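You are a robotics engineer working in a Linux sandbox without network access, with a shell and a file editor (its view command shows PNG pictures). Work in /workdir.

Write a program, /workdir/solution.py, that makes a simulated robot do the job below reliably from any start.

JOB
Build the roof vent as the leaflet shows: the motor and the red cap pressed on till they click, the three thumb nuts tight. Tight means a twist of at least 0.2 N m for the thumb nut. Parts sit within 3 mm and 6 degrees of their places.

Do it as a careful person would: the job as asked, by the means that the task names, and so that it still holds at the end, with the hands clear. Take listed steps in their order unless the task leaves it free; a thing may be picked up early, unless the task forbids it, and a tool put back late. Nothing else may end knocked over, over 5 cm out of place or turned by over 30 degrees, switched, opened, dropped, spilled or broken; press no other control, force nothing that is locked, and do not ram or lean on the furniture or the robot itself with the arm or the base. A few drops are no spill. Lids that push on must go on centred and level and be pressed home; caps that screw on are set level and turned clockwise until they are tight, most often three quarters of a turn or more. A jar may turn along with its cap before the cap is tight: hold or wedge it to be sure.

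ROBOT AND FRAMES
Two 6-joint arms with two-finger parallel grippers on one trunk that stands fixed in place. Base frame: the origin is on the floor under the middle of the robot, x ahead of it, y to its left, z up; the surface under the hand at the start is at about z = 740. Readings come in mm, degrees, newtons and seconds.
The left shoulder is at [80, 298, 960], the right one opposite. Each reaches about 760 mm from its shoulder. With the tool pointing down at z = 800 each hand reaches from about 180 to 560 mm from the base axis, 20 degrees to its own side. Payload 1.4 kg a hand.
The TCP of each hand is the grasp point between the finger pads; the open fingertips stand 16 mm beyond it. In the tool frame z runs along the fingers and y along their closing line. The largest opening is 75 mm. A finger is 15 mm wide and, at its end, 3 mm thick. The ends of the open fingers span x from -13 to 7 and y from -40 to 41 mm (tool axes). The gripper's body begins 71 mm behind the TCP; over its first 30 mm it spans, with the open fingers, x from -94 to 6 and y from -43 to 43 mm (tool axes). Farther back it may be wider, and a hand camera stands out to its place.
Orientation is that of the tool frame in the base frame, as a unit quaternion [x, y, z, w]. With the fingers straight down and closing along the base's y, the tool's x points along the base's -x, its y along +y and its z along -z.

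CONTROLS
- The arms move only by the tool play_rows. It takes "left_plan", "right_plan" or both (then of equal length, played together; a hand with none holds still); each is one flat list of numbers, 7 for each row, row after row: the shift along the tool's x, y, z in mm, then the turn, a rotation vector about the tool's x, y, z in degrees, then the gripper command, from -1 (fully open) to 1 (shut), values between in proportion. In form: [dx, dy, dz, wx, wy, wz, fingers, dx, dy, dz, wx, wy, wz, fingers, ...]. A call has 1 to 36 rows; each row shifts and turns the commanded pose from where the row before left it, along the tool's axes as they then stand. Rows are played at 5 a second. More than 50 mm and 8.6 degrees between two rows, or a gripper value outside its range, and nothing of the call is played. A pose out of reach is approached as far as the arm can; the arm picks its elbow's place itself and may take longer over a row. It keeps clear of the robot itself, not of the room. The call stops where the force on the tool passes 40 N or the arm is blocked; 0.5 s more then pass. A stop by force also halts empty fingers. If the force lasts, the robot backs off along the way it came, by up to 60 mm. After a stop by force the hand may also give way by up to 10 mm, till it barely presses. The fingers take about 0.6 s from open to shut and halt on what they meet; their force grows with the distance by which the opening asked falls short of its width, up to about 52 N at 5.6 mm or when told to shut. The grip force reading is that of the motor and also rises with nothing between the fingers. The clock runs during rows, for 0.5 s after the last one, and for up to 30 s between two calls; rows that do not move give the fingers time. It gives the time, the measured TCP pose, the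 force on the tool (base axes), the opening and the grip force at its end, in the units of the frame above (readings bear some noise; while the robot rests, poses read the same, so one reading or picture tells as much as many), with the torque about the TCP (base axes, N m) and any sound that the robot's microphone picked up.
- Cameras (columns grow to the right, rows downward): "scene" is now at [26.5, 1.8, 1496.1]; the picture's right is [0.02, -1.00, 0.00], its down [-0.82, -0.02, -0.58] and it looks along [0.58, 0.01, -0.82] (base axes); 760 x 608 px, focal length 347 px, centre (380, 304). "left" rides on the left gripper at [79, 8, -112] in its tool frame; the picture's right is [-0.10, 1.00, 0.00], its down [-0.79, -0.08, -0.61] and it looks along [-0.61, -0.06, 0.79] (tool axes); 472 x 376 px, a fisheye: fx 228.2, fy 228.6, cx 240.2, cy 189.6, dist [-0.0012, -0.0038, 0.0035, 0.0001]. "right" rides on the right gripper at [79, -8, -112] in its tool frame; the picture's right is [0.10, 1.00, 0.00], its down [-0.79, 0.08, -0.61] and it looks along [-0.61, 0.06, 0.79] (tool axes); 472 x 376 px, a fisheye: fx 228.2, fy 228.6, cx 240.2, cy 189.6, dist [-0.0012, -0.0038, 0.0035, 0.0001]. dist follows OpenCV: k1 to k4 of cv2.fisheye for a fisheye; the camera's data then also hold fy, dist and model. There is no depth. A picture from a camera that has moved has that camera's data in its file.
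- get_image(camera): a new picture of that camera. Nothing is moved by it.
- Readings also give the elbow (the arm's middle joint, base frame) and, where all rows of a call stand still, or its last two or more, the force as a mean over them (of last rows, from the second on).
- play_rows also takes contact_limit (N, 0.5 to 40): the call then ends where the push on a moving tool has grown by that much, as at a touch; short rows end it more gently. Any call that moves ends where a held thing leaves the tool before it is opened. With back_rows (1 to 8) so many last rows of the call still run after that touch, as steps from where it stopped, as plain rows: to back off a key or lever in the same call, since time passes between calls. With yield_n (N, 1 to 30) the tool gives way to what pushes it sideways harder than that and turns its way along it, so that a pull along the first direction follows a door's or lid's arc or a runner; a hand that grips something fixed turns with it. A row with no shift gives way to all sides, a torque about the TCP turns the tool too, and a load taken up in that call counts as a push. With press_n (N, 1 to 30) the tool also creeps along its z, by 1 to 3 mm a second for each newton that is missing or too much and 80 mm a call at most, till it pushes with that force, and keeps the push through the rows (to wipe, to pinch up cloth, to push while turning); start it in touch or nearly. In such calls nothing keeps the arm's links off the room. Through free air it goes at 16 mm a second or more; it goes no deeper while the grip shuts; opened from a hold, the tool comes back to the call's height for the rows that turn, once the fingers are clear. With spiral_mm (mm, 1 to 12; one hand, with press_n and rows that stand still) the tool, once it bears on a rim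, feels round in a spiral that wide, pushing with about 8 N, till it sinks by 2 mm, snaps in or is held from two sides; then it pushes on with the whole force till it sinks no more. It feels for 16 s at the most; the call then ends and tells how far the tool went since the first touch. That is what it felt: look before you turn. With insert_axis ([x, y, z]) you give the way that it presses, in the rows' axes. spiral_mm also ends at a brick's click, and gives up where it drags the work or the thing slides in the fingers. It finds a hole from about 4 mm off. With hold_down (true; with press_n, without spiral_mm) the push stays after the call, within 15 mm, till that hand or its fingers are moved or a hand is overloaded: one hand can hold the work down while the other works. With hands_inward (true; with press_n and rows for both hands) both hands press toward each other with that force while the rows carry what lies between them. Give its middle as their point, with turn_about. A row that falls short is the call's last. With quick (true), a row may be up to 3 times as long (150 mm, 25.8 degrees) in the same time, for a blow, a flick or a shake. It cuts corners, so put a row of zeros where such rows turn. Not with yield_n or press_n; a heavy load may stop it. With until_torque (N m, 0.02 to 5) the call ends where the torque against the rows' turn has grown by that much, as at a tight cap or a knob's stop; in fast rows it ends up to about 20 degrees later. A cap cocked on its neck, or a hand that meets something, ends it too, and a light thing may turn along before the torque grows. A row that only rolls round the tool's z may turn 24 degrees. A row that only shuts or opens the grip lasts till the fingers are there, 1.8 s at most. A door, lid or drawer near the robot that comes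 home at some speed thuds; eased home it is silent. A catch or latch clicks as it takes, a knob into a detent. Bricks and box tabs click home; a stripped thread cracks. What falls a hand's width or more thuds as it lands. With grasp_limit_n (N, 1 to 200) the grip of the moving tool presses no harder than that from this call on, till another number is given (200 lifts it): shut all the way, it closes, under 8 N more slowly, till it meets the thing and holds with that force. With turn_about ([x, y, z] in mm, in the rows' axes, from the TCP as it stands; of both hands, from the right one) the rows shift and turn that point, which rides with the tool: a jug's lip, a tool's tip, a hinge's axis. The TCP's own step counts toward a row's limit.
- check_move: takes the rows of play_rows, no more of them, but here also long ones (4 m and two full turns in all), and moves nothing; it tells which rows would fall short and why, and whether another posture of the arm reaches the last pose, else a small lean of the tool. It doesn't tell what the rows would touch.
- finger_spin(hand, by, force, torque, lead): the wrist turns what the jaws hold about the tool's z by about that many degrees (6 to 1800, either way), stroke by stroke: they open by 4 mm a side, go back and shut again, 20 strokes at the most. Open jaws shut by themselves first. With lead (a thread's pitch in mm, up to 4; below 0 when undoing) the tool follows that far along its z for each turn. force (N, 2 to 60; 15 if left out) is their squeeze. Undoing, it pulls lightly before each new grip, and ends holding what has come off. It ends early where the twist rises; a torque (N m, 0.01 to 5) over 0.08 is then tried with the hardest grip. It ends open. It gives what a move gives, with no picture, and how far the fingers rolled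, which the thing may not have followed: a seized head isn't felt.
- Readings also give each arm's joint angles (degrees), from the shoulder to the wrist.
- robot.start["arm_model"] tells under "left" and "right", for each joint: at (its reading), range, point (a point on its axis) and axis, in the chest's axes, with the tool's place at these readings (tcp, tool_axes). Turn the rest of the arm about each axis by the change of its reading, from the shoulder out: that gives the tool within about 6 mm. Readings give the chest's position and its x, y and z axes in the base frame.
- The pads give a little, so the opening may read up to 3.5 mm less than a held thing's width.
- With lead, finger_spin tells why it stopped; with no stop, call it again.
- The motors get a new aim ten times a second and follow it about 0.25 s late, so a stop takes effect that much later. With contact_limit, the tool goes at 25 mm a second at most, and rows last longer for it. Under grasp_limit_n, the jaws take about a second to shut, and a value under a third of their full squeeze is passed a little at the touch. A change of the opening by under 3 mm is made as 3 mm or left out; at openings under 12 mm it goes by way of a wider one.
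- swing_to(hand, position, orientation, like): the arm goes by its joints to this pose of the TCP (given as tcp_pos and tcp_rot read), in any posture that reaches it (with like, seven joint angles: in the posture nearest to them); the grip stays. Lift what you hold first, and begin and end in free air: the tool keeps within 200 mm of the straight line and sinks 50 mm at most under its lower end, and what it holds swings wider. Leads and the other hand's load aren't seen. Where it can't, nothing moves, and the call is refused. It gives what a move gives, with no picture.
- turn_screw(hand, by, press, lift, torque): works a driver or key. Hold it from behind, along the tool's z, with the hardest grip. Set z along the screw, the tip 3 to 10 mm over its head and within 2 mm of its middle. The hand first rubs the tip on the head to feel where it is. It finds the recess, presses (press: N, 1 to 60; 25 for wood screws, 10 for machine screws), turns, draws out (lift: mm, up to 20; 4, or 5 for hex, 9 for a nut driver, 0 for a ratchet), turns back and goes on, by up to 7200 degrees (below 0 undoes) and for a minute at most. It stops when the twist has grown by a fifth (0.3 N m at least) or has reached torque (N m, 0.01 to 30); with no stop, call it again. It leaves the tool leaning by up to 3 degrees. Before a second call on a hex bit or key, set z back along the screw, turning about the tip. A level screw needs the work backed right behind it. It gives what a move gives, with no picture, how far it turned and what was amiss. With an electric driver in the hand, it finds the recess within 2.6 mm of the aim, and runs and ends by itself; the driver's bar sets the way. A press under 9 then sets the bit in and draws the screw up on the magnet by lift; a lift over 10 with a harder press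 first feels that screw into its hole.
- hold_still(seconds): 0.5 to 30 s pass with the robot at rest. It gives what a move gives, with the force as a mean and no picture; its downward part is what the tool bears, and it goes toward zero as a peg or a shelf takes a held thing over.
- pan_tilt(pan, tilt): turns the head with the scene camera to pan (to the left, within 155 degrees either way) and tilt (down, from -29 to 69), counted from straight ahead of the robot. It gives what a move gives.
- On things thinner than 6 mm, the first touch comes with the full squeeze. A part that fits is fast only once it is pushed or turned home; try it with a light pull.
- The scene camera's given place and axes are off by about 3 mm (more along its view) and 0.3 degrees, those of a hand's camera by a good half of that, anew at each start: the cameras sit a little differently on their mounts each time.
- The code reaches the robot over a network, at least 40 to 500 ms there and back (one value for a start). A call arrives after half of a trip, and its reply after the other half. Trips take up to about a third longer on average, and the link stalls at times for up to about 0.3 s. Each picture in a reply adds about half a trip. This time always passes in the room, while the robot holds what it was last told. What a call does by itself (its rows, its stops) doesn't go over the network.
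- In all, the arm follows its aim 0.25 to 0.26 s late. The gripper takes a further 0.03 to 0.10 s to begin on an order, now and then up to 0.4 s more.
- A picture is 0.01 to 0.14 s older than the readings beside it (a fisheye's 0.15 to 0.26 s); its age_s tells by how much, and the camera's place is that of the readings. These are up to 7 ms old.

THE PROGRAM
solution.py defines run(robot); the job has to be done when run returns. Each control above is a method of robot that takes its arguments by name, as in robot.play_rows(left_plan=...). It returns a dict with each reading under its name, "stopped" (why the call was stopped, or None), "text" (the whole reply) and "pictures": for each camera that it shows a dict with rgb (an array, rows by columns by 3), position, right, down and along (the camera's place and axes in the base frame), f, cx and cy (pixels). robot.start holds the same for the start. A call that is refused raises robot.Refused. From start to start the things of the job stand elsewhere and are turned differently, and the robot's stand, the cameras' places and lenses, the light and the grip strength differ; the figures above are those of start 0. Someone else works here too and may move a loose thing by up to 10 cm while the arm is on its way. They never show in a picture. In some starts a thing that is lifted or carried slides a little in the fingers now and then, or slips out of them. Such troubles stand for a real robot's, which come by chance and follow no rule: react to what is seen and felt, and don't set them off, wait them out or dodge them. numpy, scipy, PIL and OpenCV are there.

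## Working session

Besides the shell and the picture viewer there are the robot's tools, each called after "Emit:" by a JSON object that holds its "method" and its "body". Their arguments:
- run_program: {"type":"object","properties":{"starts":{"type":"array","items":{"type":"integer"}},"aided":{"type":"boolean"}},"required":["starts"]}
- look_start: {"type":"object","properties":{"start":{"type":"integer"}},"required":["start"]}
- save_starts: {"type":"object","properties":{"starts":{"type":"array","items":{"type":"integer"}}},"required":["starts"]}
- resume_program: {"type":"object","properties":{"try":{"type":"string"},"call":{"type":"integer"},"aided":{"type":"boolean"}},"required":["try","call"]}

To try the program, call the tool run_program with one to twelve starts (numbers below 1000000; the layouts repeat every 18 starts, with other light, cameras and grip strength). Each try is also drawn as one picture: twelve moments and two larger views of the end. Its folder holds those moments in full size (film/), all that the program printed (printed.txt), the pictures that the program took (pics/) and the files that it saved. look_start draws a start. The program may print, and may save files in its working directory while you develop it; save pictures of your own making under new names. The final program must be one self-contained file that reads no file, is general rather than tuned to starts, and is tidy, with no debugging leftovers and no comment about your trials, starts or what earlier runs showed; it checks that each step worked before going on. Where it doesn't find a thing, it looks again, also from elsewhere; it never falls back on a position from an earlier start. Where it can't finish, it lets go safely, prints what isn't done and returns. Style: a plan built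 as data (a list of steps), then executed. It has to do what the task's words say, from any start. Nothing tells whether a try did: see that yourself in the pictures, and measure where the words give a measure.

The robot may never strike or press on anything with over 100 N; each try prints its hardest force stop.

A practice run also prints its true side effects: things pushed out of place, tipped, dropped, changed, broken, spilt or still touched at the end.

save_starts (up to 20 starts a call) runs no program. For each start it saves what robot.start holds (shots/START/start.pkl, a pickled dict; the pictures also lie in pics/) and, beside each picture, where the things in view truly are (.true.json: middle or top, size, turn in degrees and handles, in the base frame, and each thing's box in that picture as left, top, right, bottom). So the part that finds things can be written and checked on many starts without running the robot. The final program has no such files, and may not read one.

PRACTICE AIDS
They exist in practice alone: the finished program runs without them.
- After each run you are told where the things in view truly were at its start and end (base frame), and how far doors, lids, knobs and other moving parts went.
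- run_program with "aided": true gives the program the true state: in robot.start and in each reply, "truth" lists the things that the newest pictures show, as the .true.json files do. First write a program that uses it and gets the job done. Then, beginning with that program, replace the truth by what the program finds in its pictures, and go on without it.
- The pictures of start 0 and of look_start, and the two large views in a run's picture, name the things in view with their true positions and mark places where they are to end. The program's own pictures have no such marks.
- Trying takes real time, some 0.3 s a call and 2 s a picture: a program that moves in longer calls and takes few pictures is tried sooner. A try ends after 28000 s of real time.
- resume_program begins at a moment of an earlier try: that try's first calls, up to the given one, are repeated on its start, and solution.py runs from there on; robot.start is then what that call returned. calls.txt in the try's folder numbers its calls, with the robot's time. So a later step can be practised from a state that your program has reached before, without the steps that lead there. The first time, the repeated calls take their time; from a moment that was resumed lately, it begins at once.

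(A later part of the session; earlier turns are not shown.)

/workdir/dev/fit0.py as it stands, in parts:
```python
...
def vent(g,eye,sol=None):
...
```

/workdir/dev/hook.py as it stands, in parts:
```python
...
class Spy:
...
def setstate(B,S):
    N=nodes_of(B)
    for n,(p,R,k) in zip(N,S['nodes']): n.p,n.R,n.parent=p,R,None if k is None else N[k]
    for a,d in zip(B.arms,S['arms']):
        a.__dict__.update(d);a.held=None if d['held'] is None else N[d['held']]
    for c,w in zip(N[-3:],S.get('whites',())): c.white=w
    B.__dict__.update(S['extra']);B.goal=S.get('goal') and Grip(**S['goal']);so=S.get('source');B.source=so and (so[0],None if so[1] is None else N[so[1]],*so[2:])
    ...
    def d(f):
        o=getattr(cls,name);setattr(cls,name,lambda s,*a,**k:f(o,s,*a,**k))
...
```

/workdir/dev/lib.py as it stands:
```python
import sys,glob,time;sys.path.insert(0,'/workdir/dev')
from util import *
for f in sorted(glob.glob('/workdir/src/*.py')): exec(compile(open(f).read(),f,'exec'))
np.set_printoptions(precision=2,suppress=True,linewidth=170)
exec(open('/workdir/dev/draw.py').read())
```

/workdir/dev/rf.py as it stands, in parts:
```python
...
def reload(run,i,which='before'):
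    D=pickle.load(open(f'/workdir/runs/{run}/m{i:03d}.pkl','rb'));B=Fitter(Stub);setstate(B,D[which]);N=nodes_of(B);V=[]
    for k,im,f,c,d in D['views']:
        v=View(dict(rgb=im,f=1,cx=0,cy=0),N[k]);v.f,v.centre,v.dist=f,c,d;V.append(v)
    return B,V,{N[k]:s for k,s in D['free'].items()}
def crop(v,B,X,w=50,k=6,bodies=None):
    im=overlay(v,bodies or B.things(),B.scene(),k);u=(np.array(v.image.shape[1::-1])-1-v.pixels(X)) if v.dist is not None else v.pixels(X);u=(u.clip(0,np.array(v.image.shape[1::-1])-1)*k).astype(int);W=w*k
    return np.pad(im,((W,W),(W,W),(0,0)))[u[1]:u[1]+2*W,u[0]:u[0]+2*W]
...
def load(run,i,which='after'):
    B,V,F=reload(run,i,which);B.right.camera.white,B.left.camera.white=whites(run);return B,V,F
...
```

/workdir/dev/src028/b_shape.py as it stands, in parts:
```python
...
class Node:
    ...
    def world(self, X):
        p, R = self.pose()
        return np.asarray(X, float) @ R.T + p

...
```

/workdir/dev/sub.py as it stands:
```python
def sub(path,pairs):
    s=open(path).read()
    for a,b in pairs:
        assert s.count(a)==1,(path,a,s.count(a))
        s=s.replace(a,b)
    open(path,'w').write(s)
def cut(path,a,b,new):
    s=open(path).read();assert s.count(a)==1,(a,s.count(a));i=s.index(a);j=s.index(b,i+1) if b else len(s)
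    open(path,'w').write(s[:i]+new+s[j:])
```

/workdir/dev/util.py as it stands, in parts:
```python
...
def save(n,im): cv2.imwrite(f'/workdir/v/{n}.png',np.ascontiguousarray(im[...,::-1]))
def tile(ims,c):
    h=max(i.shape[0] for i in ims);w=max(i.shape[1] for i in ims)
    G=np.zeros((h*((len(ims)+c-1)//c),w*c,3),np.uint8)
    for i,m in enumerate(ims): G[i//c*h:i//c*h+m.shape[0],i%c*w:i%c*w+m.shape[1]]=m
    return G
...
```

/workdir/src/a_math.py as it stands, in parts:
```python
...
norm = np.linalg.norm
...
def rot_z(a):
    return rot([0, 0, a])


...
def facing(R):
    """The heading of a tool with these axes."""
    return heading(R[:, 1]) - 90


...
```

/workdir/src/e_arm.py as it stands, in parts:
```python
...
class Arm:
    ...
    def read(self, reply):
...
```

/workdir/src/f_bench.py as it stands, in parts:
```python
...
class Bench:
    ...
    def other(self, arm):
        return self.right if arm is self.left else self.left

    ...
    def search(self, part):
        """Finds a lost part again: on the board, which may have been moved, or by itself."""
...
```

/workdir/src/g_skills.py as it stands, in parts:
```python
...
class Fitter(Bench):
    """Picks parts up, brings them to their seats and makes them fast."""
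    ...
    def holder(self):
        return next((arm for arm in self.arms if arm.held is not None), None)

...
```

View /workdir/v/a.png

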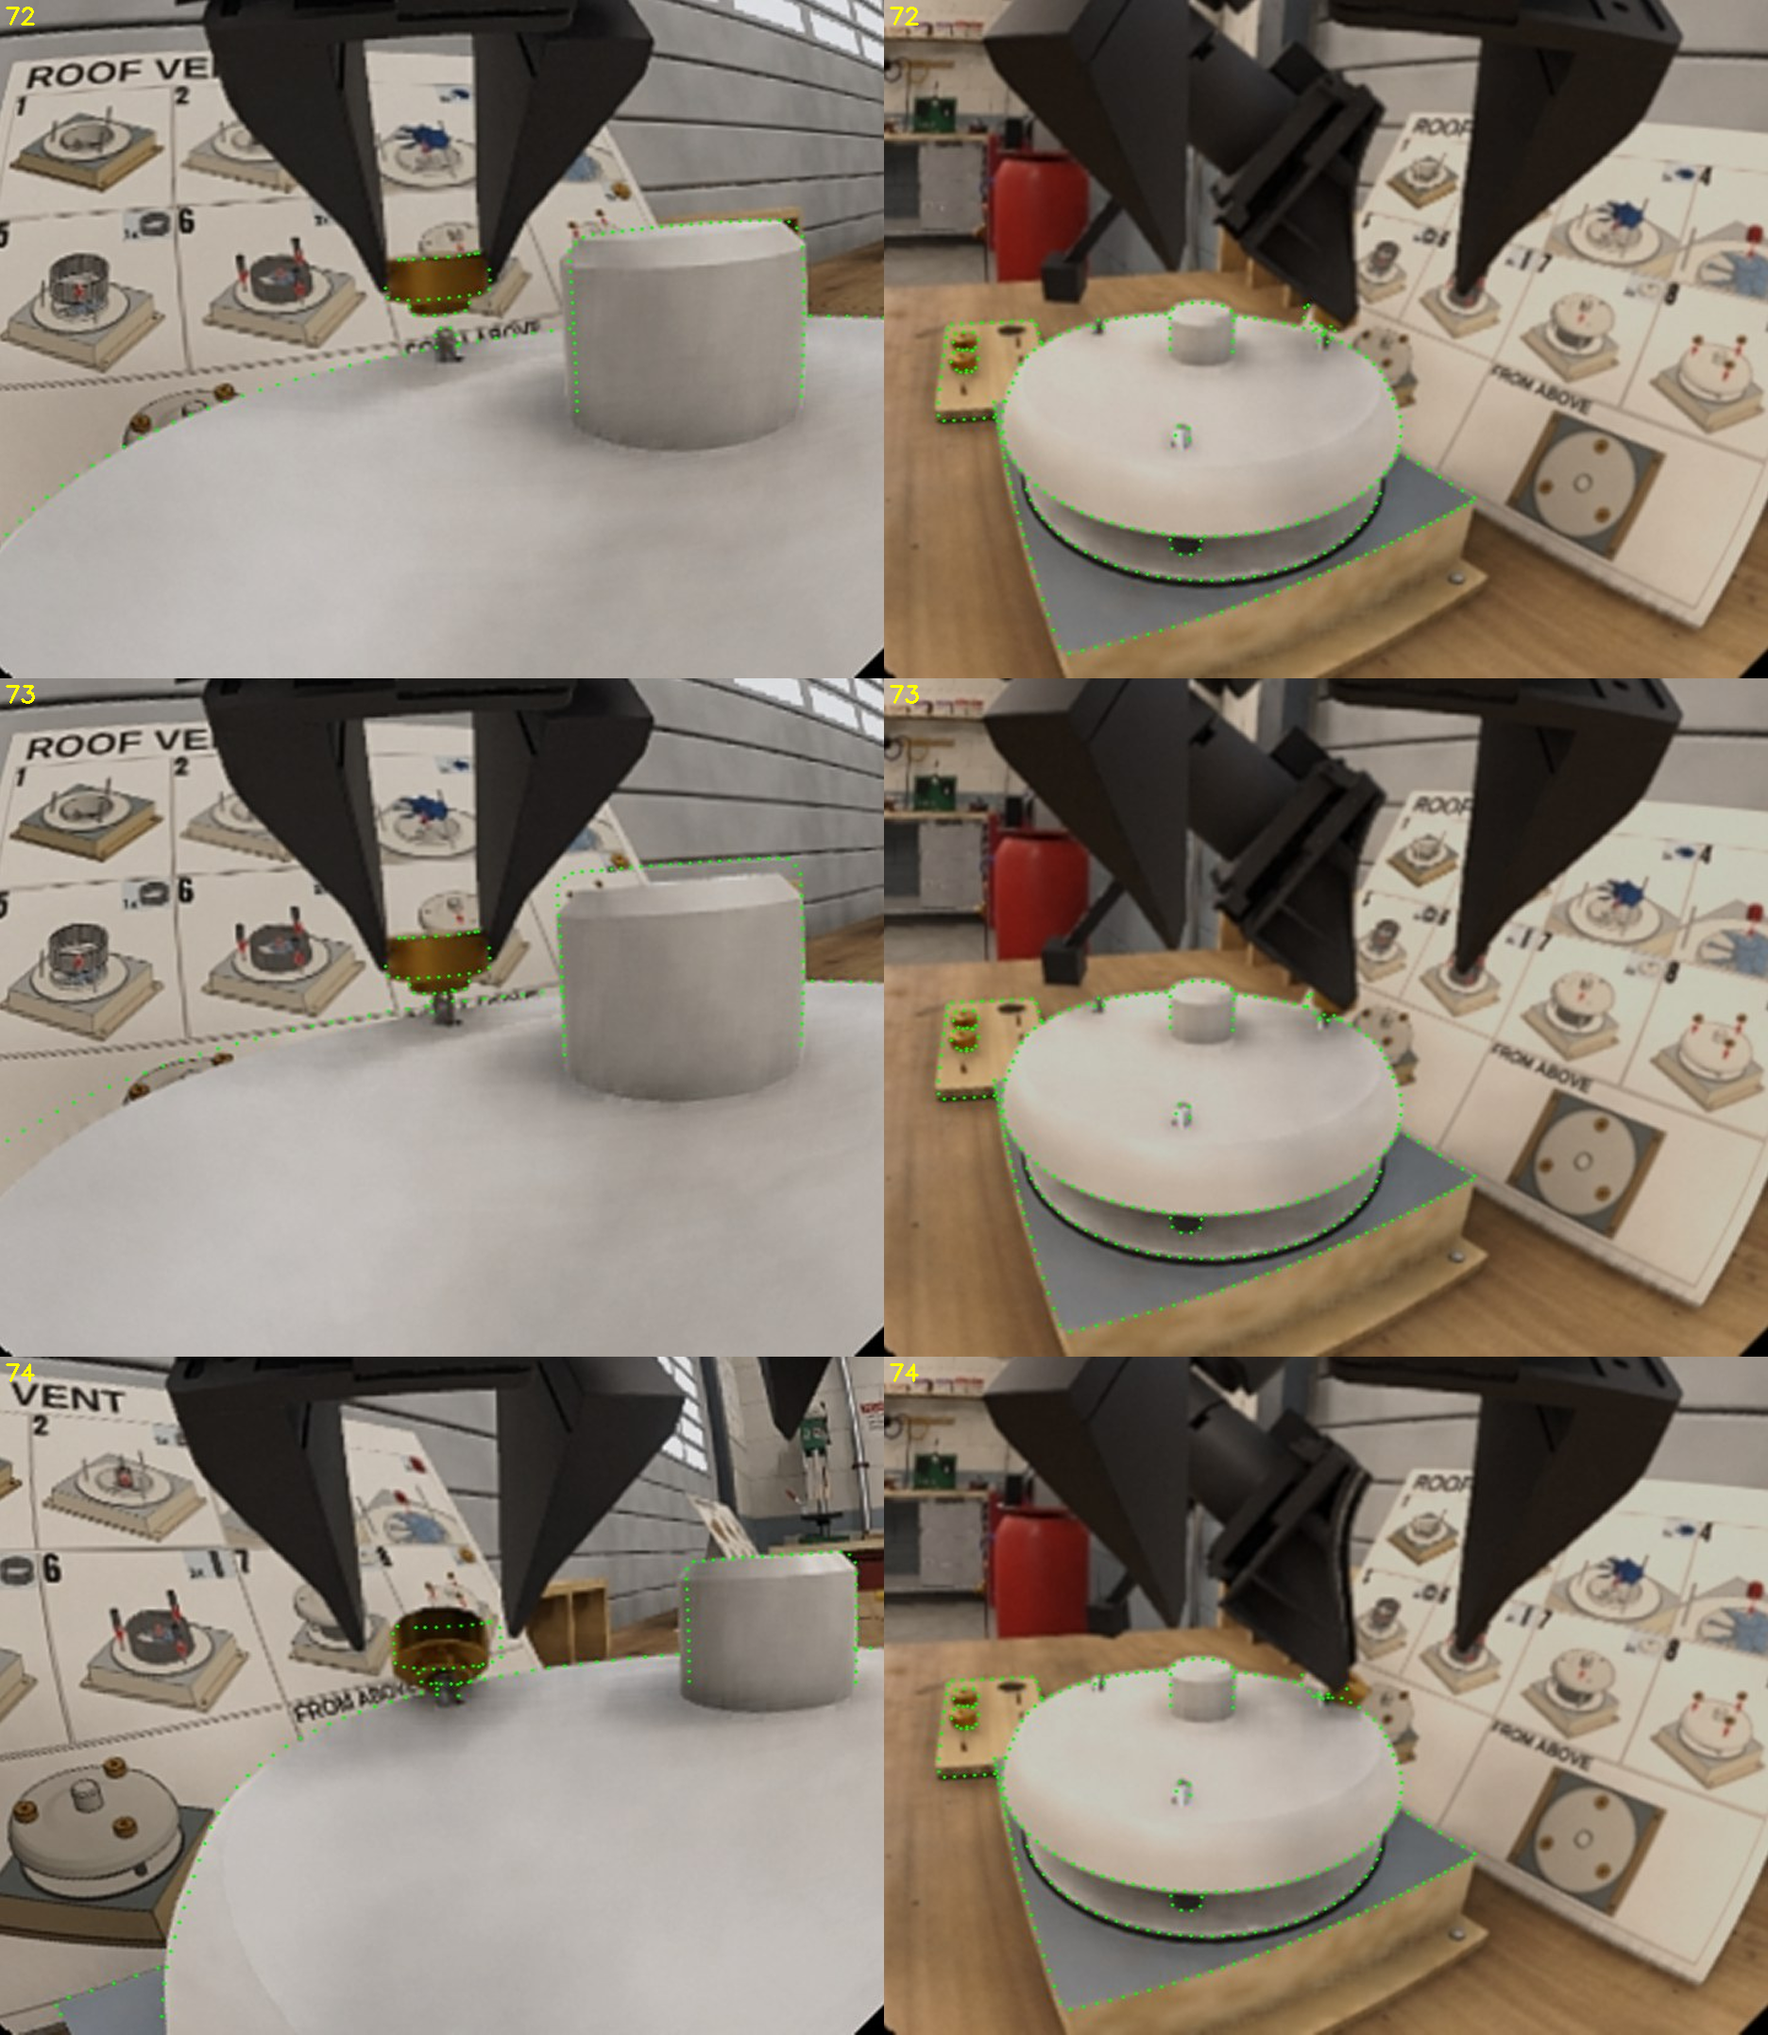

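```bash
cd /workdir && ls runs | awk -F_ '{print $1}' | uniq -c | tail -9 | tr '\n' ' '; echo; grep -l "slipped\|left the\|leaves" runs/02[2-9]*/debug.txt runs/031*/debug.txt; for f in runs/02[4-9]*/debug.txt runs/031*/debug.txt; do awk -v f=$(basename $(dirname $f)) '/ STEP /{s=$3 $4} /SLID/{x=$0; getline; sub(/ax .*TRUE/,"TRUE"); print f,s,x,$0}' $f; done | sed -E 's/ +/ /g; s/\[[0-9]+\] //g' | cut -c1-150 | tail -70
```

```text
      1 023      12 024      12 025       3 026       3 027      12 028      12 029       1 030      12 031 
runs/028_start124/debug.txt
runs/028_start125/debug.txt
runs/028_start126/debug.txt
runs/028_start128/debug.txt
runs/028_start129/debug.txt
runs/028_start130/debug.txt
runs/028_start131/debug.txt
runs/028_start132/debug.txt
runs/028_start133/debug.txt
runs/028_start135/debug.txt
runs/029_start137/debug.txt
runs/029_start140/debug.txt
runs/029_start150/debug.txt
runs/031_start144/debug.txt
runs/031_start147/debug.txt
runs/031_start148/debug.txt
runs/031_start157/debug.txt
runs/031_start160/debug.txt
runs/031_start168/debug.txt
024_start100 motor SLID [ 0. 0. -3.7] [ 0. -4. -0.] sight foot [-0.4 1.5 67. ] TRUE [579. 1. 107.] y166 t1 f65
024_start100 motor SLID [-2. -0.5 3.5] [-0.3 -0.3 0.3] sight foot [ 6.9 -2.6 38.5] TRUE [587. -3. 79.] y167 t1 f37
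024_start100 sleeve2 SLID [-16.2 0. 10.1] [ 0. -20. -0.] sight foot [ 14.3 -9.6 138.7] TRUE [541. -65. 161.] y-148 t0 f136
024_start101 wheel SLID [2.2 0. 2. ] [ 0. -4. 0.] sight foot [ -4.2 -0.1 112.4] TRUE [575. 1. 124.] y-101 t0 f112
024_start101 sleeve2 SLID [-1.6 0. 1.8] [-0. 4. -0.] sight foot [ 1.4 0.6 132. ] TRUE [542. -66. 157.] y-145 t0 f132
024_start102 screen SLID [ 2.8 -0.2 -5.7] [ 0.1 -0.1 -0.1] sight foot [-5. 3.7 56.4] TRUE [577. -2. 82.] y-113 t1 f56
024_start102 screen SLID [-4.6 -0.7 11.7] [-0.4 -3.4 0.4] sight foot [ 7.2 -8. 66.7] TRUE [583. -6. 93.] y-113 t1 f67
024_start102 screen SLID [ 1.4 -0.4 -6.8] [ 0.1 1.3 -0.1] sight foot [-5.7 4.8 58.4] TRUE [577. 0. 83.] y-113 t1 f57
024_start102 screen SLID [-1.2 -0.5 8.1] [ 0.2 -3.2 -0.3] sight foot [ 8.4 -7.2 67.8] TRUE [585. -3. 93.] y-112 t2 f67
024_start102 screen SLID [ 2.2 0.4 -5.1] [-0.2 3.2 0.2] sight foot [-1.2 5.9 67.9] TRUE [579. 5. 93.] y-111 t1 f67
024_start102 screen SLID [-0.7 -0.3 -2.2] [-0. -0.7 -0.2] sight foot [-6.4 2.8 56.4] TRUE [577. -1. 81.] y-112 t0 f56
024_start102 screen SLID [-1.7 0.2 7.7] [ 0.5 -3.3 -0.5] sight foot [ 3.5 -7.8 67.2] TRUE [581. -7. 94.] y-114 t1 f68
024_start102 screen SLID [-5.1 0.3 -0.2] [-0.2 2.8 0.4] sight foot [-1.7 -2.2 62.1] TRUE [577. 0. 85.] y-116 t3 f56
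024_start102 screen SLID [ 9.3 -0.5 -1.2] [ 0.3 -3.4 -0.5] sight foot [-2.2 2.6 77. ] TRUE [577. 4. 105.] y-110 t2 f78
024_start102 screen SLID [-6.1 -0.2 2.8] [-1.4 -1.7 1.8] sight foot [ 2.5 -1.5 68.9] TRUE [581. 1. 94.] y-111 t4 f64
024_start102 screen SLID [ 2.5 1.7 -4.9] [-0.1 3.8 0.3] sight foot [-2. 3.6 68. ] TRUE [580. 1. 93.] y-111 t5 f63
024_start102 screen SLID [-1. -0.7 -2.2] [ 1.1 0.2 -1.6] sight foot [-5.4 2. 60.6] TRUE [578. -2. 85.] y-112 t4 f55
024_start102 screen SLID [ 0.9 -1. 5.4] [-0. -2. 0.4] sight foot [ 5.2 -6.3 68.6] TRUE [585. -5. 93.] y-112 t3 f65
024_start103 wheel SLID [2.2 0. 7.3] [-0. -4. 0.] sight foot [ -2.1 -1. 106.2] TRUE [577. 100. 118.] y-88 t0 f106
024_start104 motor SLID [2.6 0. 2.6] [0. 0. 0.] sight foot [-1.9 -4.5 68.5] TRUE [577. -5. 109.] y-88 t1 f67
024_start105 cap SLID [-0.3 0. 3. ] [-0. 4. -0.] sight foot [ 1.6 0.2 112.6] TRUE [578. 2. 123.] y-111 t0 f114
024_start105 sleeve2 SLID [-16.9 0. 8.4] [ -0. -20. 0.] sight foot [ 13.8 -8.4 140.2] TRUE [541. -65. 160.] y-110 t0 f135
024_start106 sleeve2 SLID [ 5.4 0. -9.8] [ 0. -4. 0.] sight foot [-10.3 7.7 133.3] TRUE [538. -69. 155.] y-161 t1 f130
024_start106 sleeve2 SLID [-6.1 0. 7.5] [-0.5 -1.5 0.3] sight foot [ 11.1 -10.1 122.9] TRUE [552. -78. 147.] y-161 t2 f122
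024_start107 sleeve2 SLID [-19.2 0. 10.2] [ -0. -16. 0.] sight foot [ 18.6 -10.2 135.8] TRUE [542. -64. 157.] y-113 t1 f132
024_start108 wheel SLID [-3.9 0. 2.6] [0. 0. 0.] sight foot [ 0.3 -5.7 114.2] TRUE [579. -5. 126.] y-58 t1 f113
024_start110 wheel SLID [7.4 0. 9.8] [-0. -4. -0.] sight foot [ -1.5 3.4 105.3] TRUE [578. 4. 117.] y-141 t1 f104
024_start110 sleeve2 SLID [-14.3 0. 7.6] [ -0. -12. 0.] sight foot [ 12.9 -7.8 138.1] TRUE [541. -64. 160.] y-145 t1 f135
024_start110 sleeve2 SLID [ 2.9 0.1 -3.4] [ 0.2 23.6 -0.1] sight foot [ 0.4 -0.1 132.5] TRUE [529. -57. 146.] y-145 t8 f120
024_start110 sleeve2 SLID [ 16.2 0.3 -10.7] [ 0.1 14.2 -0.1] sight foot [-15.6 12. 110.9] TRUE [526. -55. 135.] y-146 t14 f109
024_start110 sleeve2 SLID [-0.9 -0.2 -2.8] [-0.1 17.5 0.3] sight foot [ -0.6 1.9 123.3] TRUE [539. -63. 144.] y-150 t21 f117
024_start110 sleeve2 SLID [-7.7 -0.1 3.8] [-0. 9.4 0.2] sight foot [ 2. -5.5 128.4] TRUE [532. -62. 140.] y-149 t42 f116
024_start110 sleeve2 SLID [ 7.8 -0.1 -2.3] [-0. -7.5 0.5] sight foot [ 1.2 0.3 119.2] TRUE [533. -58. 138.] y-143 t50 f115
024_start110 sleeve2 SLID [-2.7 0.2 7.9] [ 0. -12.2 -0. ] sight foot [ 5.3 -6.3 119.7] TRUE [534. -62. 139.] y-146 t43 f114
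024_start111 wheel SLID [-2.6 0. 5.2] [0. 0. 0.] sight foot [ -1.5 -3.9 108.3] TRUE [577. -2. 120.] y-76 t1 f107
024_start111 screen SLID [-6.5 0. 1.3] [0. 0. 0.] sight foot [ 2.7 -3.3 83.4] TRUE [580. -1. 107.] y-100 t1 f81
024_start111 sleeve2 SLID [-15.2 0.5 16.7] [ 0.7 -15.1 -0.5] sight foot [ 15.9 -14.7 119.9] TRUE [540. -67. 145.] y-124 t1 f120
025_start112 screen SLID [-3. -2.1 2.6] [-0.1 0. -0.2] sight foot [-0.9 -5.9 81. ] TRUE [580. -5. 105.] y-110 t1 f79
025_start114 motor SLID [ 0.5 0.2 -3.5] [ 1.1 -3.8 -0.9] sight foot [-6.6 4.3 67.6] TRUE [571. 9. 108.] y-89 t1 f65
025_start116 dome SLID [-12.6 -0.2 -8.8] [ 0.3 -4.6 -0.3] sight foot [ 4.5 1.8 103.5] TRUE [583. 1. 131.] y-111 t1 f100
025_start116 dome SLID [13.2 -0.3 7.4] [-0.1 4.8 0.1] sight foot [ 8. 6. 98.8] TRUE [587. 6. 127.] y-110 t1 f97
025_start117 dome SLID [11.9 -1.3 -2.1] [0.5 0.3 0. ] sight foot [-9.8 -0.5 99.1] TRUE [569. -3. 126.] y-139 t0 f98
025_start118 screen SLID [-1.1 0.1 4.1] [-0.2 -0.4 0.4] sight foot [ 2. 1.4 78.2] TRUE [581. 1. 103.] y-150 t1 f77
025_start119 screen SLID [-3. 0.3 3.2] [-0. -2.6 -0.2] sight foot [ 0.9 0.1 79.7] TRUE [581. -1. 103.] y-134 t2 f76
028_start124 screen SLID [-1.3 0.6 4. ] [ 0.1 -0.4 -0.3] sight foot [ 3.2 0.8 78.8] TRUE [583. 1. 103.] y-158 t0 f79
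028_start129 screen SLID [-2.8 0.4 3.8] [ 0.9 -1.7 -0.5] sight foot [ 3.2 -3.7 68.1] TRUE [585. -5. 95.] y-130 t5 f64
028_start129 screen SLID [-3.4 1.4 -2. ] [-2.3 -2.9 1.7] sight foot [ 4.9 -2.1 71.7] TRUE [585. -3. 95.] y-129 t5 f64
028_start132 screen SLID [ 2.3 -0.3 -2.7] [-0.5 0.4 0.6] sight foot [-6.9 4. 75. ] TRUE [590. 0. 97.] y-93 t0 f72
028_start132 screen SLID [-3.4 0.9 4.1] [ 0.8 -0.5 -0.8] sight foot [-1.9 -2.7 68.5] TRUE [591. -2. 90.] y-93 t0 f66
028_start132 sleeve0 SLID [ 6.9 0.4 -5.2] [-0. 0.1 0.1] sight foot [ -4.8 3.1 118.2] TRUE [651. 3. 143.] y-103 t1 f118
028_start133 screen SLID [-4. -0.9 -0.3] [ 1.7 -0.1 -2. ] sight foot [ 0.9 2.7 83.1] TRUE [582. 3. 107.] y-148 t2 f79
028_start135 screen SLID [-3.3 -0.5 2. ] [ 0.3 -0.1 -0.3] sight foot [-3.6 -6.3 81.1] TRUE [576. -6. 106.] y-100 t0 f80
029_start127 wheel SLID [ 1. 0. -3.6] [ 2.4 -0.4 2.2] sight foot [ -4.6 2.5 112.5] TRUE [574. 3. 125.] y-99 t0 f112
029_start127 screen SLID [-3.6 -0.7 -0.7] [ 1.9 0.2 -2. ] sight foot [ 0.9 1.2 83.7] TRUE [581. 2. 108.] y-115 t3 f80
029_start135 screen SLID [-3.9 -1.4 1.5] [ 0.8 -0.1 -0.4] sight foot [-1.1 -5.1 82.3] TRUE [579. -5. 107.] y-110 t0 f81
029_start140 screen SLID [-4.1 0.3 3.8] [ 0.5 -2.6 -0.3] sight foot [ 3.2 -0.6 80.8] TRUE [582. 0. 105.] y-155 t2 f77
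029_start141 screen SLID [-3.3 -0.6 1.2] [ 0.9 0.1 -1. ] sight foot [ 2.6 -2.1 84.5] TRUE [582. -2. 109.] y-118 t2 f82
029_start142 screen SLID [-2.3 1.3 3. ] [-0.7 0.3 1.1] sight foot [ 2.2 1.4 78.2] TRUE [582. 1. 103.] y-145 t1 f76
029_start142 nut0 SLID [-1.7 -0.1 3.5] [-0. -0. 0.] sight foot [ 2.4 0. 114.5] TRUE [656. 0. 123.] y-122 t0 f116
029_start153 screen SLID [-3.6 0.1 3. ] [-0.7 0.6 0.4] sight foot [-2.6 -6.6 81.9] TRUE [577. -7. 106.] y-101 t1 f80
031_start144 nut0 SLID [ 2.5 -0.1 -4.8] [ 0. -0. -0.] sight foot [ -6. 5.8 131.5] TRUE [655. 4. 138.] y-84 t1 f131
031_start146 screen SLID [-2.4 0. 3. ] [-0.1 0.1 0.4] sight foot [-0.8 0.3 77.6] TRUE [579. 0. 102.] y-124 t1 f76
031_start146 nut0 SLID [ 3.1 0.2 -5. ] [ 0. -0. -0.] sight foot [ -7.5 4.2 132.3] TRUE [653. 2. 140.] y-99 t1 f132
031_start147 motor SLID [3.4 0.1 2.1] [ 0.2 -0.1 -0.4] sight foot [-0.6 2.4 70. ] TRUE [579. 2. 111.] y-122 t1 f68
031_start147 screen SLID [-3.3 -1.6 1.4] [ 1.1 0. -0.9] sight foot [-0.6 -2.7 79.6] TRUE [579. -2. 104.] y-101 t1 f79
031_start151 screen SLID [-2.3 0.2 2.8] [ 0.1 -0.5 -0.3] sight foot [ 2.6 1.6 80.2] TRUE [581. 1. 105.] y-149 t0 f80
031_start160 screen SLID [-4.6 -0.1 3.7] [ 0.9 -3.7 -1.2] sight foot [ 5.3 -0.5 82.7] TRUE [582. 1. 107.] y-156 t4 f77
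```

```bash
cd /workdir && grep -h "RECOVER" runs/02[4-9]*/debug.txt runs/031*/debug.txt | sed -E 's/^\[[0-9]+\] //; s/\[.*//; s/ [0-9] / /' | sort | uniq -c | sort -rn | head -30; grep -H "slipped\|leaves\|left the" runs/029*/debug.txt runs/031*/debug.txt runs/028*/debug.txt | cut -c1-260 | head -30
```

```text
     13 RECOVER sleeve Trouble('the left arm cannot reach there') 
     12 RECOVER nut Trouble('the left arm cannot reach there') 
     12 RECOVER nut Lost('the thumb nut is not where it was') 
     10 RECOVER dome Trouble('the dome does not go in') 
      9 RECOVER sleeve Lost('the sleeve is not where it was') 
      7 RECOVER sleeve Trouble('the sleeve is not home') 
      7 RECOVER nut Trouble('the nut does not come tight') 
      6 RECOVER nut Trouble('no hand reaches both the thumb nut and its seat') 
      6 RECOVER nut Lost('the thumb nut is nowhere to be seen') 
      6 RECOVER nut Lost('the nut does not show on its stud') 
      6 RECOVER dome Trouble('the right arm cannot reach there') 
      5 RECOVER screen Trouble('the fly screen does not go in') 
      4 RECOVER wheel Lost('the fan wheel is not where it was') 
      4 RECOVER screen Lost('the jaws missed the fly screen') 
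      4 RECOVER nut Trouble('the left arm was stopped (out of reach)') 
      3 RECOVER nut Lost('the thumb nut does not show at its seat') 
      2 RECOVER sleeve Trouble('the sleeve does not go in') 
      2 RECOVER sleeve Lost('the sleeve slipped out of the fingers') 
      2 RECOVER screen Lost('the fly screen is nowhere to be seen') 
      2 RECOVER nut Lost('the thumb nut slipped out of the fingers') 
      2 RECOVER motor Trouble('the left arm cannot reach there') 
      2 RECOVER dome Trouble('the right arm was stopped (out of reach)') 
      2 RECOVER cap Lost('the red cap is not where it was') 
      1 RECOVER wheel Trouble('the left arm cannot reach there') 
      1 RECOVER screen Lost('the fly screen is not where it was') 
      1 RECOVER screen Lost('the fly screen does not show at its seat') 
      1 RECOVER nut Trouble('the thumb nut does not go in') 
      1 RECOVER nut Trouble('the left arm was stopped (stopped in row 29 (left hand): the arm was blocked; the commanded pose is now the measured one)') 
      1 RECOVER nut Trouble('the left arm was stopped (stopped in row 16 (left hand): the arm was blocked; the commanded pose is now the measured one)') 
      1 RECOVER nut Lost('the jaws do not find the nut on its stud') 
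runs/029_start137/debug.txt:[421] !! play_rows stopped in row 9 (left hand): the held thing left the tool; the commanded pose is now the measured one []
runs/029_start140/debug.txt:[257] !! play_rows stopped in row 7 (left hand): the held thing left the tool; the commanded pose is now the measured one []
runs/029_start140/debug.txt:[257] RECOVER nut 0 Lost('the thumb nut slipped out of the fingers') ['carry_out', 'install', 'fetch', 'lift', 'go', 'move', 'play']
runs/029_start150/debug.txt:[514] !! play_rows stopped in row 5 (right hand): the held thing left the tool; the commanded pose is now the measured one []
runs/031_start144/debug.txt:[527] !! play_rows stopped in row 12 (left hand): the held thing left the tool; the commanded pose is now the measured one []
runs/031_start147/debug.txt:[173] !! play_rows stopped in row 8 (left hand): the held thing left the tool; the commanded pose is now the measured one ['heard: thud']
runs/031_start147/debug.txt:[173] RECOVER sleeve 1 Lost('the sleeve slipped out of the fingers') ['carry_out', 'install', 'present', 'travel', 'move', 'play']
runs/031_start148/debug.txt:[187] !! play_rows stopped in row 8 (left hand): the held thing left the tool; the commanded pose is now the measured one ['heard: thud']
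runs/031_start148/debug.txt:[187] RECOVER sleeve 1 Lost('the sleeve slipped out of the fingers') ['carry_out', 'install', 'present', 'travel', 'move', 'play']
runs/031_start157/debug.txt:[426] !! play_rows stopped in row 13 (left hand): the held thing left the tool; the commanded pose is now the measured one []
runs/031_start160/debug.txt:[588] !! play_rows stopped in row 12 (left hand): the held thing left the tool; the commanded pose is now the measured one []
runs/031_start168/debug.txt:[547] !! play_rows stopped in row 7 (left hand): the held thing left the tool; the commanded pose is now the measured one ['heard: thud']
runs/031_start168/debug.txt:[547] RECOVER nut 1 Lost('the thumb nut slipped out of the fingers') ['carry_out', 'install', 'present', 'travel', 'move', 'play']
runs/028_start124/debug.txt:[441] !! play_rows stopped in row 13 (left hand): the held thing left the tool; the commanded pose is now the measured one []
runs/028_start124/debug.txt:[689] !! play_rows stopped in row 4 (left hand): the held thing left the tool; the commanded pose is now the measured one []
runs/028_start125/debug.txt:[482] !! play_rows stopped in row 10 (left hand): the held thing left the tool; the commanded pose is now the measured one []
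runs/028_start126/debug.txt:[540] !! play_rows stopped in row 8 (left hand): the held thing left the tool; the commanded pose is now the measured one []
runs/028_start126/debug.txt:[866] !! play_rows stopped in row 12 (left hand): the held thing left the tool; the commanded pose is now the measured one []
runs/028_start126/debug.txt:[895] !! play_rows stopped in row 10 (right hand): the held thing left the tool; the commanded pose is now the measured one []
runs/028_start128/debug.txt:[701] !! play_rows stopped in row 17 (left hand): the held thing left the tool; the commanded pose is now the measured one []
runs/028_start129/debug.txt:[563] !! play_rows stopped in row 11 (left hand): the held thing left the tool; the commanded pose is now the measured one []
runs/028_start129/debug.txt:[576] !! play_rows stopped in row 11 (left hand): the held thing left the tool; the commanded pose is now the measured one []
runs/028_start129/debug.txt:[581] !! play_rows stopped in row 11 (left hand): the held thing left the tool; the commanded pose is now the measured one []
runs/028_start130/debug.txt:[665] !! play_rows stopped in row 14 (left hand): the held thing left the tool; the commanded pose is now the measured one []
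runs/028_start131/debug.txt:[553] !! play_rows stopped in row 12 (left hand): the held thing left the tool; the commanded pose is now the measured one []
runs/028_start131/debug.txt:[562] !! play_rows stopped in row 7 (left hand): the held thing left the tool; the commanded pose is now the measured one []
runs/028_start132/debug.txt:[1087] !! play_rows stopped in row 12 (right hand): the held thing left the tool; the commanded pose is now the measured one []
runs/028_start132/debug.txt:[1400] !! play_rows stopped in row 11 (right hand): the held thing left the tool; the commanded pose is now the measured one []
runs/028_start133/debug.txt:[404] !! play_rows stopped in row 5 (left hand): the held thing left the tool; the commanded pose is now the measured one []
runs/028_start133/debug.txt:[494] !! play_rows stopped in row 8 (left hand): the held thing left the tool; the commanded pose is now the measured one []
```

```bash
cd /workdir && cat > dev/sl.py <<'E'
exec(open('/workdir/dev/rf.py').read())
for run in sorted(glob.glob('/workdir/runs/02[589]_*')+glob.glob('/workdir/runs/031_*')):
    run=run.split('/')[-1];L=open(f'/workdir/runs/{run}/debug.txt').read().split('\n');out=[]
    for j,l in enumerate(L):
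        if ' STEP ' in l: part=l.split('STEP ')[1]
        if '] present foot' in l:
            i=next(int(re.search(r'\] M(\d+) ',x)[1]) for x in L[j::-1] if re.search(r'\] M(\d+) ',x))
            D=pickle.load(open(f'/workdir/runs/{run}/m{i:03d}.pkl','rb'));k=next(iter(D['free']))
            p0,R0,h=D['before']['nodes'][k];p1=D['after']['nodes'][k][0];R=D['after']['nodes'][h][1];d=R@(p1-p0)
            if abs(d[2])>1.8: out.append(f'{part}:{d[2]:.1f}({norm(d[:2]):.0f})')
    print(run[4:],*out)
E
python dev/sl.py
```

```text
start112
start113
start114 motor:2.3(3)
start115
start116
start117
start118
start119
start120
start121 screen:2.9(1)
start122
start123
start124 motor:-3.0(1)
start125
start126 sleeve 1:-2.4(1) nut 2:-1.8(0)
start127 screen:3.0(0)
start128
start129
start130
start131
start132
start133 motor:-3.0(0) screen:3.2(3)
start134
start135
start127 screen:3.2(2)
start135
start136 screen:3.1(1)
start137
start138
start139
start140
start141
start142
start143
start150
start153
start144 nut 1:-2.2(1)
start146
start147 motor:-3.9(1)
start148
start149
start151
start152
start156 motor:-2.8(1) nut 2:-2.5(0)
start157
start160 nut 1:-2.6(1)
start161
start168 motor:-2.6(1)
```

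```bash
cd /workdir && cp -r src dev/src031 && cat > dev/si.py <<'E'
exec(open('/workdir/dev/rf.py').read())
def sights(pat):
    for run in sorted(glob.glob('/workdir/runs/'+pat)):
        run=run.split('/')[-1];L=open(f'/workdir/runs/{run}/debug.txt').read().split('\n')
        for j,l in enumerate(L):
            if ' STEP ' in l: part=l.split('STEP ')[1]
            if '] sight foot' in l and 'TRUE [' in l:
                k=next(k for k in range(j,0,-1) if re.search(r'\] M(\d+) ',L[k]));i=int(re.search(r'\] M(\d+) ',L[k])[1])
                T=np.array(re.search(r'TRUE \[(.*?)\]',l)[1].split(),float);f=float(re.search(r' f(-?\d+)',l.split('TRUE')[1])[1]);t=float(re.search(r' t(\d+)',l.split('TRUE')[1])[1])
                yield run,i,part,'first' if 'present' in L[j+1] else 'touch' if 'wiggle' in L[k-1] else 'align',T,f,t
@functools.cache
def truevent(run):
    C=pickle.load(open(f'/workdir/runs/{run}/calls.pkl','rb'))
    return np.array(next(t for c in C for t in c[3].get('truth') or [] if 'base' in t['name'])['centre'])
def err(B,run,part,T):
    m=B.parts[part];c=m.world([0,0,m.kind.height/2]);e=c-B.vent.p-(T-[*truevent(run)[:2],0]);return e
if __name__=='__main__':
    import collections;E=collections.defaultdict(list)
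    for run,i,part,stage,T,f,t in list(sights('029_*'))+list(sights('031_*')):
        D=pickle.load(open(f'/workdir/runs/{run}/m{i:03d}.pkl','rb'));B=globals().setdefault('B0',None) or Fitter(Stub);B0=B;setstate(B,D['after'])
        arm=B.holder();e=err(B,run,part,T)@rot_z(facing(arm.hand.R));E[part if 'nut' in part else part.split()[0],stage].append(e)
    for k,v in E.items(): v=np.array(v);print(k,len(v),'mean',v.mean(0).round(1),'sd',v.std(0).round(1),'max',abs(v-np.median(v,0)).max(0).round(1))
E
python dev/si.py; python - <<'E'
import json,glob
for k in range(18):
    T=json.load(open(glob.glob(f'/workdir/shots/{k}/pics/*scene*.true.json')[0]));T=T if isinstance(T,list) else T['things']
    print(k,[(t['name'][:7],t['centre'],t.get('size'),t.get('yaw')) for t in T if 'leaf' in t['name'] or 'board' in t['name']])
E
```

```text
0 [('parts b', [456.0, 264.0, 752.0], [206.0, 104.0, 24.0], -80.0)]
1 []
2 [('parts b', [480.0, 280.0, 752.0], [206.0, 104.0, 24.0], -92.0)]
3 [('parts b', [466.0, 235.0, 752.0], [206.0, 104.0, 24.0], -89.0)]
4 [('parts b', [413.0, 266.0, 752.0], [206.0, 104.0, 24.0], -91.0)]
5 [('parts b', [426.0, 229.0, 752.0], [206.0, 104.0, 24.0], -61.0)]
6 []
7 [('parts b', [408.0, 247.0, 752.0], [206.0, 104.0, 24.0], -116.0)]
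8 []
9 [('parts b', [433.0, 282.0, 752.0], [206.0, 104.0, 24.0], -80.0)]
10 [('parts b', [451.0, 278.0, 752.0], [206.0, 104.0, 24.0], -111.0)]
11 [('parts b', [425.0, 257.0, 752.0], [206.0, 104.0, 24.0], -111.0)]
12 [('parts b', [402.0, 259.0, 752.0], [206.0, 104.0, 24.0], -79.0)]
13 [('parts b', [398.0, 265.0, 752.0], [206.0, 104.0, 24.0], -125.0)]
14 [('parts b', [504.0, 280.0, 752.0], [206.0, 104.0, 24.0], -98.0)]
15 [('parts b', [460.0, 273.0, 752.0], [206.0, 104.0, 24.0], -75.0)]
16 [('parts b', [456.0, 210.0, 752.0], [206.0, 104.0, 24.0], -121.0)]
17 [('parts b', [472.0, 274.0, 752.0], [206.0, 104.0, 24.0], -76.0)]Traceback (most recent call last):
  File "/workdir/dev/si.py", line 21, in <module>
    arm=B.holder();e=err(B,run,part,T)@rot_z(facing(arm.hand.R));E[part if 'nut' in part else part.split()[0],stage].append(e)
                     ~~~^^^^^^^^^^^^^^
  File "/workdir/dev/si.py", line 16, in err
    m=B.parts[part];c=m.world([0,0,m.kind.height/2]);e=c-B.vent.p-(T-[*truevent(run)[:2],0]);return e
                                                                       ~~~~~~~~^^^^^
  File "/workdir/dev/si.py", line 14, in truevent
    return np.array(next(t for c in C for t in c[3].get('truth') or [] if 'base' in t['name'])['centre'])
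                    ~~~~^^^^^^^^^^^^^^^^^^^^^^^^^^^^^^^^^^^^^^^^^^^^^^^^^^^^^^^^^^^^^^^^^^^^^^
StopIteration
```

```bash
cd /workdir && python - <<'E'
import pickle,collections
for run in ('031_start146','031_start168','031_start147'):
    C=pickle.load(open(f'runs/{run}/calls.pkl','rb'));S={}
    for c in C:
        for t in c[3].get('truth') or []: S[t['name']]=t
    if run.endswith('146'):
        for k,v in S.items(): print(k,{a:b for a,b in v.items() if a not in('name','box')})
    else:
        seen=set()
        for c in C:
            for t in c[3].get('truth') or []:
                if t['tilt']>20 and (k:=str(t['centre'])) not in seen: seen.add(k);print(run,c[0],t)
E
```

```text
fan wheel {'centre': [579.0, 1.0, 814.0], 'size': [98.0, 100.0, 24.0], 'yaw': -147.0, 'tilt': 0, 'foot_top_z': [802.0, 826.0]}
fly screen {'centre': [580.0, 1.0, 820.0], 'size': [125.0, 125.0, 49.0], 'yaw': -123.0, 'tilt': 0, 'foot_top_z': [796.0, 845.0]}
vent dome {'centre': [578.0, 0.0, 854.0], 'size': [211.0, 208.0, 56.0], 'yaw': -90.0, 'tilt': 0, 'foot_top_z': [826.0, 882.0]}
spacer sleeve {'centre': [540.0, -66.0, 821.0], 'size': [14.0, 14.0, 50.0], 'yaw': -129.0, 'tilt': 0, 'foot_top_z': [796.0, 846.0]}
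fan motor {'centre': [579.0, 0.0, 796.0], 'size': [32.0, 32.0, 84.0], 'yaw': -129.0, 'tilt': 0, 'foot_top_z': [754.0, 838.0]}
shaft cap {'centre': [579.0, 0.0, 835.0], 'size': [19.0, 19.0, 18.0], 'yaw': -132.0, 'tilt': 0, 'foot_top_z': [826.0, 844.0]}
thumb nut {'centre': [451.0, 256.0, 759.0], 'size': [27.0, 27.0, 15.0], 'yaw': -92.0, 'tilt': 0, 'foot_top_z': [752.0, 767.0]}
parts board {'centre': [479.0, 280.0, 752.0], 'size': [206.0, 104.0, 24.0], 'yaw': -92.0, 'tilt': 0, 'foot_top_z': [740.0, 764.0]}
leaflet {'centre': [832.0, -33.0, 873.0], 'size': [420.0, 193.0, 265.0], 'yaw': -90.0, 'tilt': 0, 'foot_top_z': [740.0, 1005.0]}
031_start168 547 {'name': 'thumb nut', 'centre': [498.0, 260.0, 766.0], 'size': [27.0, 27.0, 15.0], 'yaw': 142.0, 'tilt': 90, 'foot_top_z': [750.0, 781.0]}
031_start147 173 {'name': 'spacer sleeve', 'centre': [474.0, 184.0, 758.0], 'size': [14.0, 14.0, 50.0], 'yaw': -40.0, 'tilt': 90, 'foot_top_z': [749.0, 768.0]}
031_start147 482 {'name': 'spacer sleeve', 'centre': [473.0, 184.0, 758.0], 'size': [14.0, 14.0, 50.0], 'yaw': -41.0, 'tilt': 90, 'foot_top_z': [749.0, 768.0]}
```

```bash
cd /workdir && python - <<'E'
exec(open('dev/sub.py').read())
sub('dev/si.py',[("    return np.array(next(t for c in C for t in c[3].get('truth') or [] if 'base' in t['name'])['centre'])",
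"    return np.array([579.5,round([t for c in C for t in c[3].get('truth') or [] if 'motor' in t['name']][-1]['centre'][1]/100)*100])")])
E
python dev/si.py
```

```text
('motor', 'first') 24 mean [-0.1  0.3  0.8] sd [0.5 0.4 0.3] max [1.4 0.9 0.7]
('motor', 'align') 36 mean [-0.2  0.1  0.6] sd [0.9 0.4 0.5] max [2.9 0.8 1. ]
('motor', 'touch') 25 mean [-0.2  0.1  0.6] sd [1.  0.4 0.6] max [2.7 1.6 1.4]
('wheel', 'first') 24 mean [ 0.6 -0.5 -0.3] sd [0.5 0.4 0.4] max [1.  1.  0.7]
('wheel', 'align') 29 mean [ 0.7 -0.5 -0.3] sd [0.4 0.4 0.4] max [1.1 0.9 1. ]
('wheel', 'touch') 24 mean [ 0.6 -0.6 -0.3] sd [0.4 0.4 0.2] max [0.9 1.4 0.5]
('cap', 'first') 24 mean [ 1.1 -0.  -0.6] sd [0.8 0.3 0.3] max [2.7 0.6 0.6]
('cap', 'align') 37 mean [ 0.8 -0.1 -0.7] sd [0.6 0.3 0.3] max [1.6 0.6 0.6]
('cap', 'touch') 33 mean [ 0.7  0.1 -0.5] sd [0.5 0.3 0.3] max [1.2 1.  0.7]
('screen', 'first') 24 mean [ 0.3  0.3 -0.6] sd [0.4 0.5 0.4] max [1.5 1.  1.1]
('screen', 'align') 35 mean [ 0.5  0.1 -0.4] sd [0.4 0.5 0.5] max [1.  1.2 1.3]
('screen', 'touch') 24 mean [ 0.6  0.3 -0.6] sd [0.5 0.6 0.5] max [1.1 1.5 1.3]
('sleeve', 'first') 71 mean [ 0.3 -0.1 -1.1] sd [0.7 0.6 0.6] max [2.1 1.7 1.4]
('sleeve', 'align') 89 mean [ 0.4 -0.1 -1. ] sd [0.6 0.5 0.5] max [1.6 1.3 1.3]
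('sleeve', 'touch') 71 mean [ 0.6 -0.  -0.8] sd [0.6 0.6 0.4] max [1.7 1.4 1.2]
('dome', 'first') 24 mean [ 0.2 -0.3 -0.8] sd [0.4 0.5 0.4] max [0.8 1.6 0.8]
('dome', 'align') 27 mean [ 0.3 -0.3 -1. ] sd [0.4 0.6 0.4] max [0.8 1.6 1.1]
('dome', 'touch') 24 mean [ 0.5 -0.1 -1. ] sd [0.4 0.5 0.5] max [0.8 1.2 1.3]
('nut 0', 'first') 24 mean [-0.   0.2 -0.8] sd [1.6 0.5 0.5] max [5.2 1.4 1.3]
('nut 0', 'align') 43 mean [-0.2  0.7 -1.1] sd [2.  0.8 0.6] max [5.3 2.  1.6]
('nut 0', 'touch') 33 mean [ 0.8  0.3 -1.3] sd [2.  0.7 0.8] max [5.7 1.9 2.6]
('nut 1', 'first') 22 mean [ 0.2 -0.1 -0.3] sd [0.4 0.5 0.4] max [0.8 1.1 0.8]
('nut 1', 'align') 24 mean [ 0.4 -0.1 -0.3] sd [0.4 0.5 0.4] max [0.8 1.1 1.3]
('nut 1', 'touch') 22 mean [ 0.4 -0.3 -0.1] sd [0.5 0.3 0.3] max [1.2 0.8 1.4]
('nut 2', 'first') 22 mean [ 0.6 -0.2 -0.4] sd [0.7 0.5 0.4] max [1.5 1.2 0.9]
('nut 2', 'align') 25 mean [ 0.9 -0.3 -0.6] sd [0.6 0.5 0.3] max [1.8 1.5 0.7]
('nut 2', 'touch') 22 mean [ 0.6 -0.2 -0.2] sd [0.7 0.6 0.2] max [1.5 1.2 0.5]
```

```bash
cd /workdir && cat > dev/si2.py <<'E'
__name__='x';exec(open('/workdir/dev/si.py').read())
B=Fitter(Stub);last=None;ims=[]
for run,i,part,stage,T,f,t in list(sights('029_*'))+list(sights('031_*')):
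    if part!='nut 0': continue
    D=pickle.load(open(f'/workdir/runs/{run}/m{i:03d}.pkl','rb'))
    if run!=last:
        setstate(B,D['before']);p0=B.parts[part].p;print('\n',run[9:],'az',round(facing(B.holder().hand.R)),'w',round(facing(B.other(B.holder()).hand.R)),p0.round(1),end=' ')
        if len(ims)<24:
            B2,V,F=reload(run,i+1,'after');ims.append(cv2.putText(np.ascontiguousarray(crop(V[1],B2,B2.parts[part].world([0,0,5]),26,6,[B2.parts[part],B2.vent,*B2.holder().fingers])),run[9:],(5,20),0,.7,(255,255,0),2))
    last=run;setstate(B,D['after']);arm=B.holder();e=err(B,run,part,T)@rot_z(facing(arm.hand.R));d=(arm.hand.R@(B.parts[part].p-p0))@rot_z(facing(arm.hand.R))
    print(f'{stage[0]}{e[0]:.1f}({d[0]:.1f})'+(f'z{e[2]:.1f}/{f:.0f}' if stage=='touch' else ''),end=' ')
save('a',tile(ims,6))
E
python dev/si2.py
```

```text
 127 az -14 w 58 [10.7  0.  17.5] f1.7(-1.1) a0.2(-2.3) t1.1(-2.4)z-1.0/116 
 135 az -15 w 57 [11.9  0.  18.9] f-0.3(0.2) a-0.1(0.3) t1.3(0.4)z-1.3/116 
 136 az -14 w 58 [13.  0. 19.] f0.5(0.3) a1.2(1.0) t1.7(-0.3)z-1.0/116 
 137 az -16 w 56 [12.5  0.  19.1] f1.3(-0.4) a1.3(0.1) a1.2(0.0) t1.8(-0.3)z-1.2/116 
 138 az -14 w 57 [13.   0.  18.2] f0.9(-0.1) a1.1(-0.4) t1.1(-1.6)z-0.9/116 
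 139 az -7 w 65 [11.1  0.  17.5] f0.5(0.2) a1.2(0.6) t3.2(0.3)z-2.4/116 a2.0(0.5) t3.0(0.4)z-1.8/116 a2.3(1.1) a2.1(1.2) t3.7(0.8)z-2.2/116 a2.1(1.0) t2.6(0.6)z-1.8/116 a1.0(1.5) a1.6(1.7) t3.7(1.6)z-2.5/116 a0.4(1.7) t2.5(1.3)z-1.5/116 
 140 az -14 w 50 [12.4  0.  16.9] f-1.7(1.7) a-1.7(1.8) t1.4(1.5)z-0.8/116 
 141 az -16 w 56 [13.1  0.  18.2] f0.7(0.2) a1.0(0.3) t1.0(-0.5)z-0.2/116 
 142 az -15 w 57 [13.5  0.  18.1] f0.2(0.5) a-2.1(0.8) a2.5(4.7) a1.3(4.2) t1.4(3.7)z-1.5/118 a1.2(3.1) t1.1(4.2)z-1.7/116 
 143 az -15 w 57 [12.2  0.  18.3] f0.4(0.2) a0.8(0.3) t1.3(-0.1)z-0.6/116 
 150 az 38 w -50 [13.2  0.  19. ] f1.6(-0.9) a0.0(-1.1) t0.1(-1.1)z0.1/116 
 153 az -15 w 57 [11.3  0.  18.5] f0.9(0.2) a1.0(0.0) t1.4(0.8)z-1.4/116 
 144 az -21 w 51 [10.8  0.  17.9] f-4.9(-5.3) a-4.5(-5.2) t-3.5(-5.0)z-1.0/118 a-4.3(-5.0) t-4.3(-4.9)z-0.9/118 a-3.0(-5.0) a-2.9(-5.1) a-3.2(-5.3) a-3.2(-5.3) t-3.9(-5.4)z-0.6/116 a-3.8(-5.5) a-3.8(-5.4) t-2.0(-5.3)z-0.8/116 
 146 az -21 w 51 [11.3  0.  18.1] f-4.4(-5.8) a-4.4(-5.4) t-1.4(-5.0)z-3.8/118 
 147 az -20 w 52 [12.   0.  17.5] f-0.2(-0.1) a0.8(0.4) t1.3(0.4)z-0.9/116 
 148 az -20 w 52 [13.5  0.  18. ] f0.3(-1.1) a-0.1(-1.6) t1.5(-1.3)z-2.8/116 
 149 az -21 w 51 [10.5  0.  17.9] f-0.4(-0.1) a-0.6(-0.4) t-1.4(-0.4)z-0.9/116 
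 151 az -20 w 51 [12.8  0.  19.2] f0.6(-0.3) a0.8(0.0) t1.8(-0.7)z-2.7/116 
 152 az -21 w 50 [10.9  0.  17.7] f-0.1(-0.3) a0.1(-0.3) t-0.1(-0.3)z-1.0/116 
 156 az -20 w 52 [11.7  0.  18.4] f0.4(0.4) a0.9(0.7) t0.9(0.8)z-1.4/116 
 157 az -21 w 51 [11.2  0.  17.7] f-0.0(-0.1) a0.0(0.2) t1.0(0.4)z-1.3/116 
 160 az -20 w 52 [11.9  0.  18.5] f-0.9(0.0) a-0.0(0.4) t1.6(0.6)z-1.1/116 
 161 az -21 w 51 [12.9  0.  18.7] f0.4(0.2) a0.4(0.3) t0.5(-0.4)z-1.2/116 
 168 az 39 w -49 [10.3  0.  16.7] f1.5(-1.1) a0.9(-1.9) a0.8(-2.2) t-0.7(-2.6)z-0.4/116 
```

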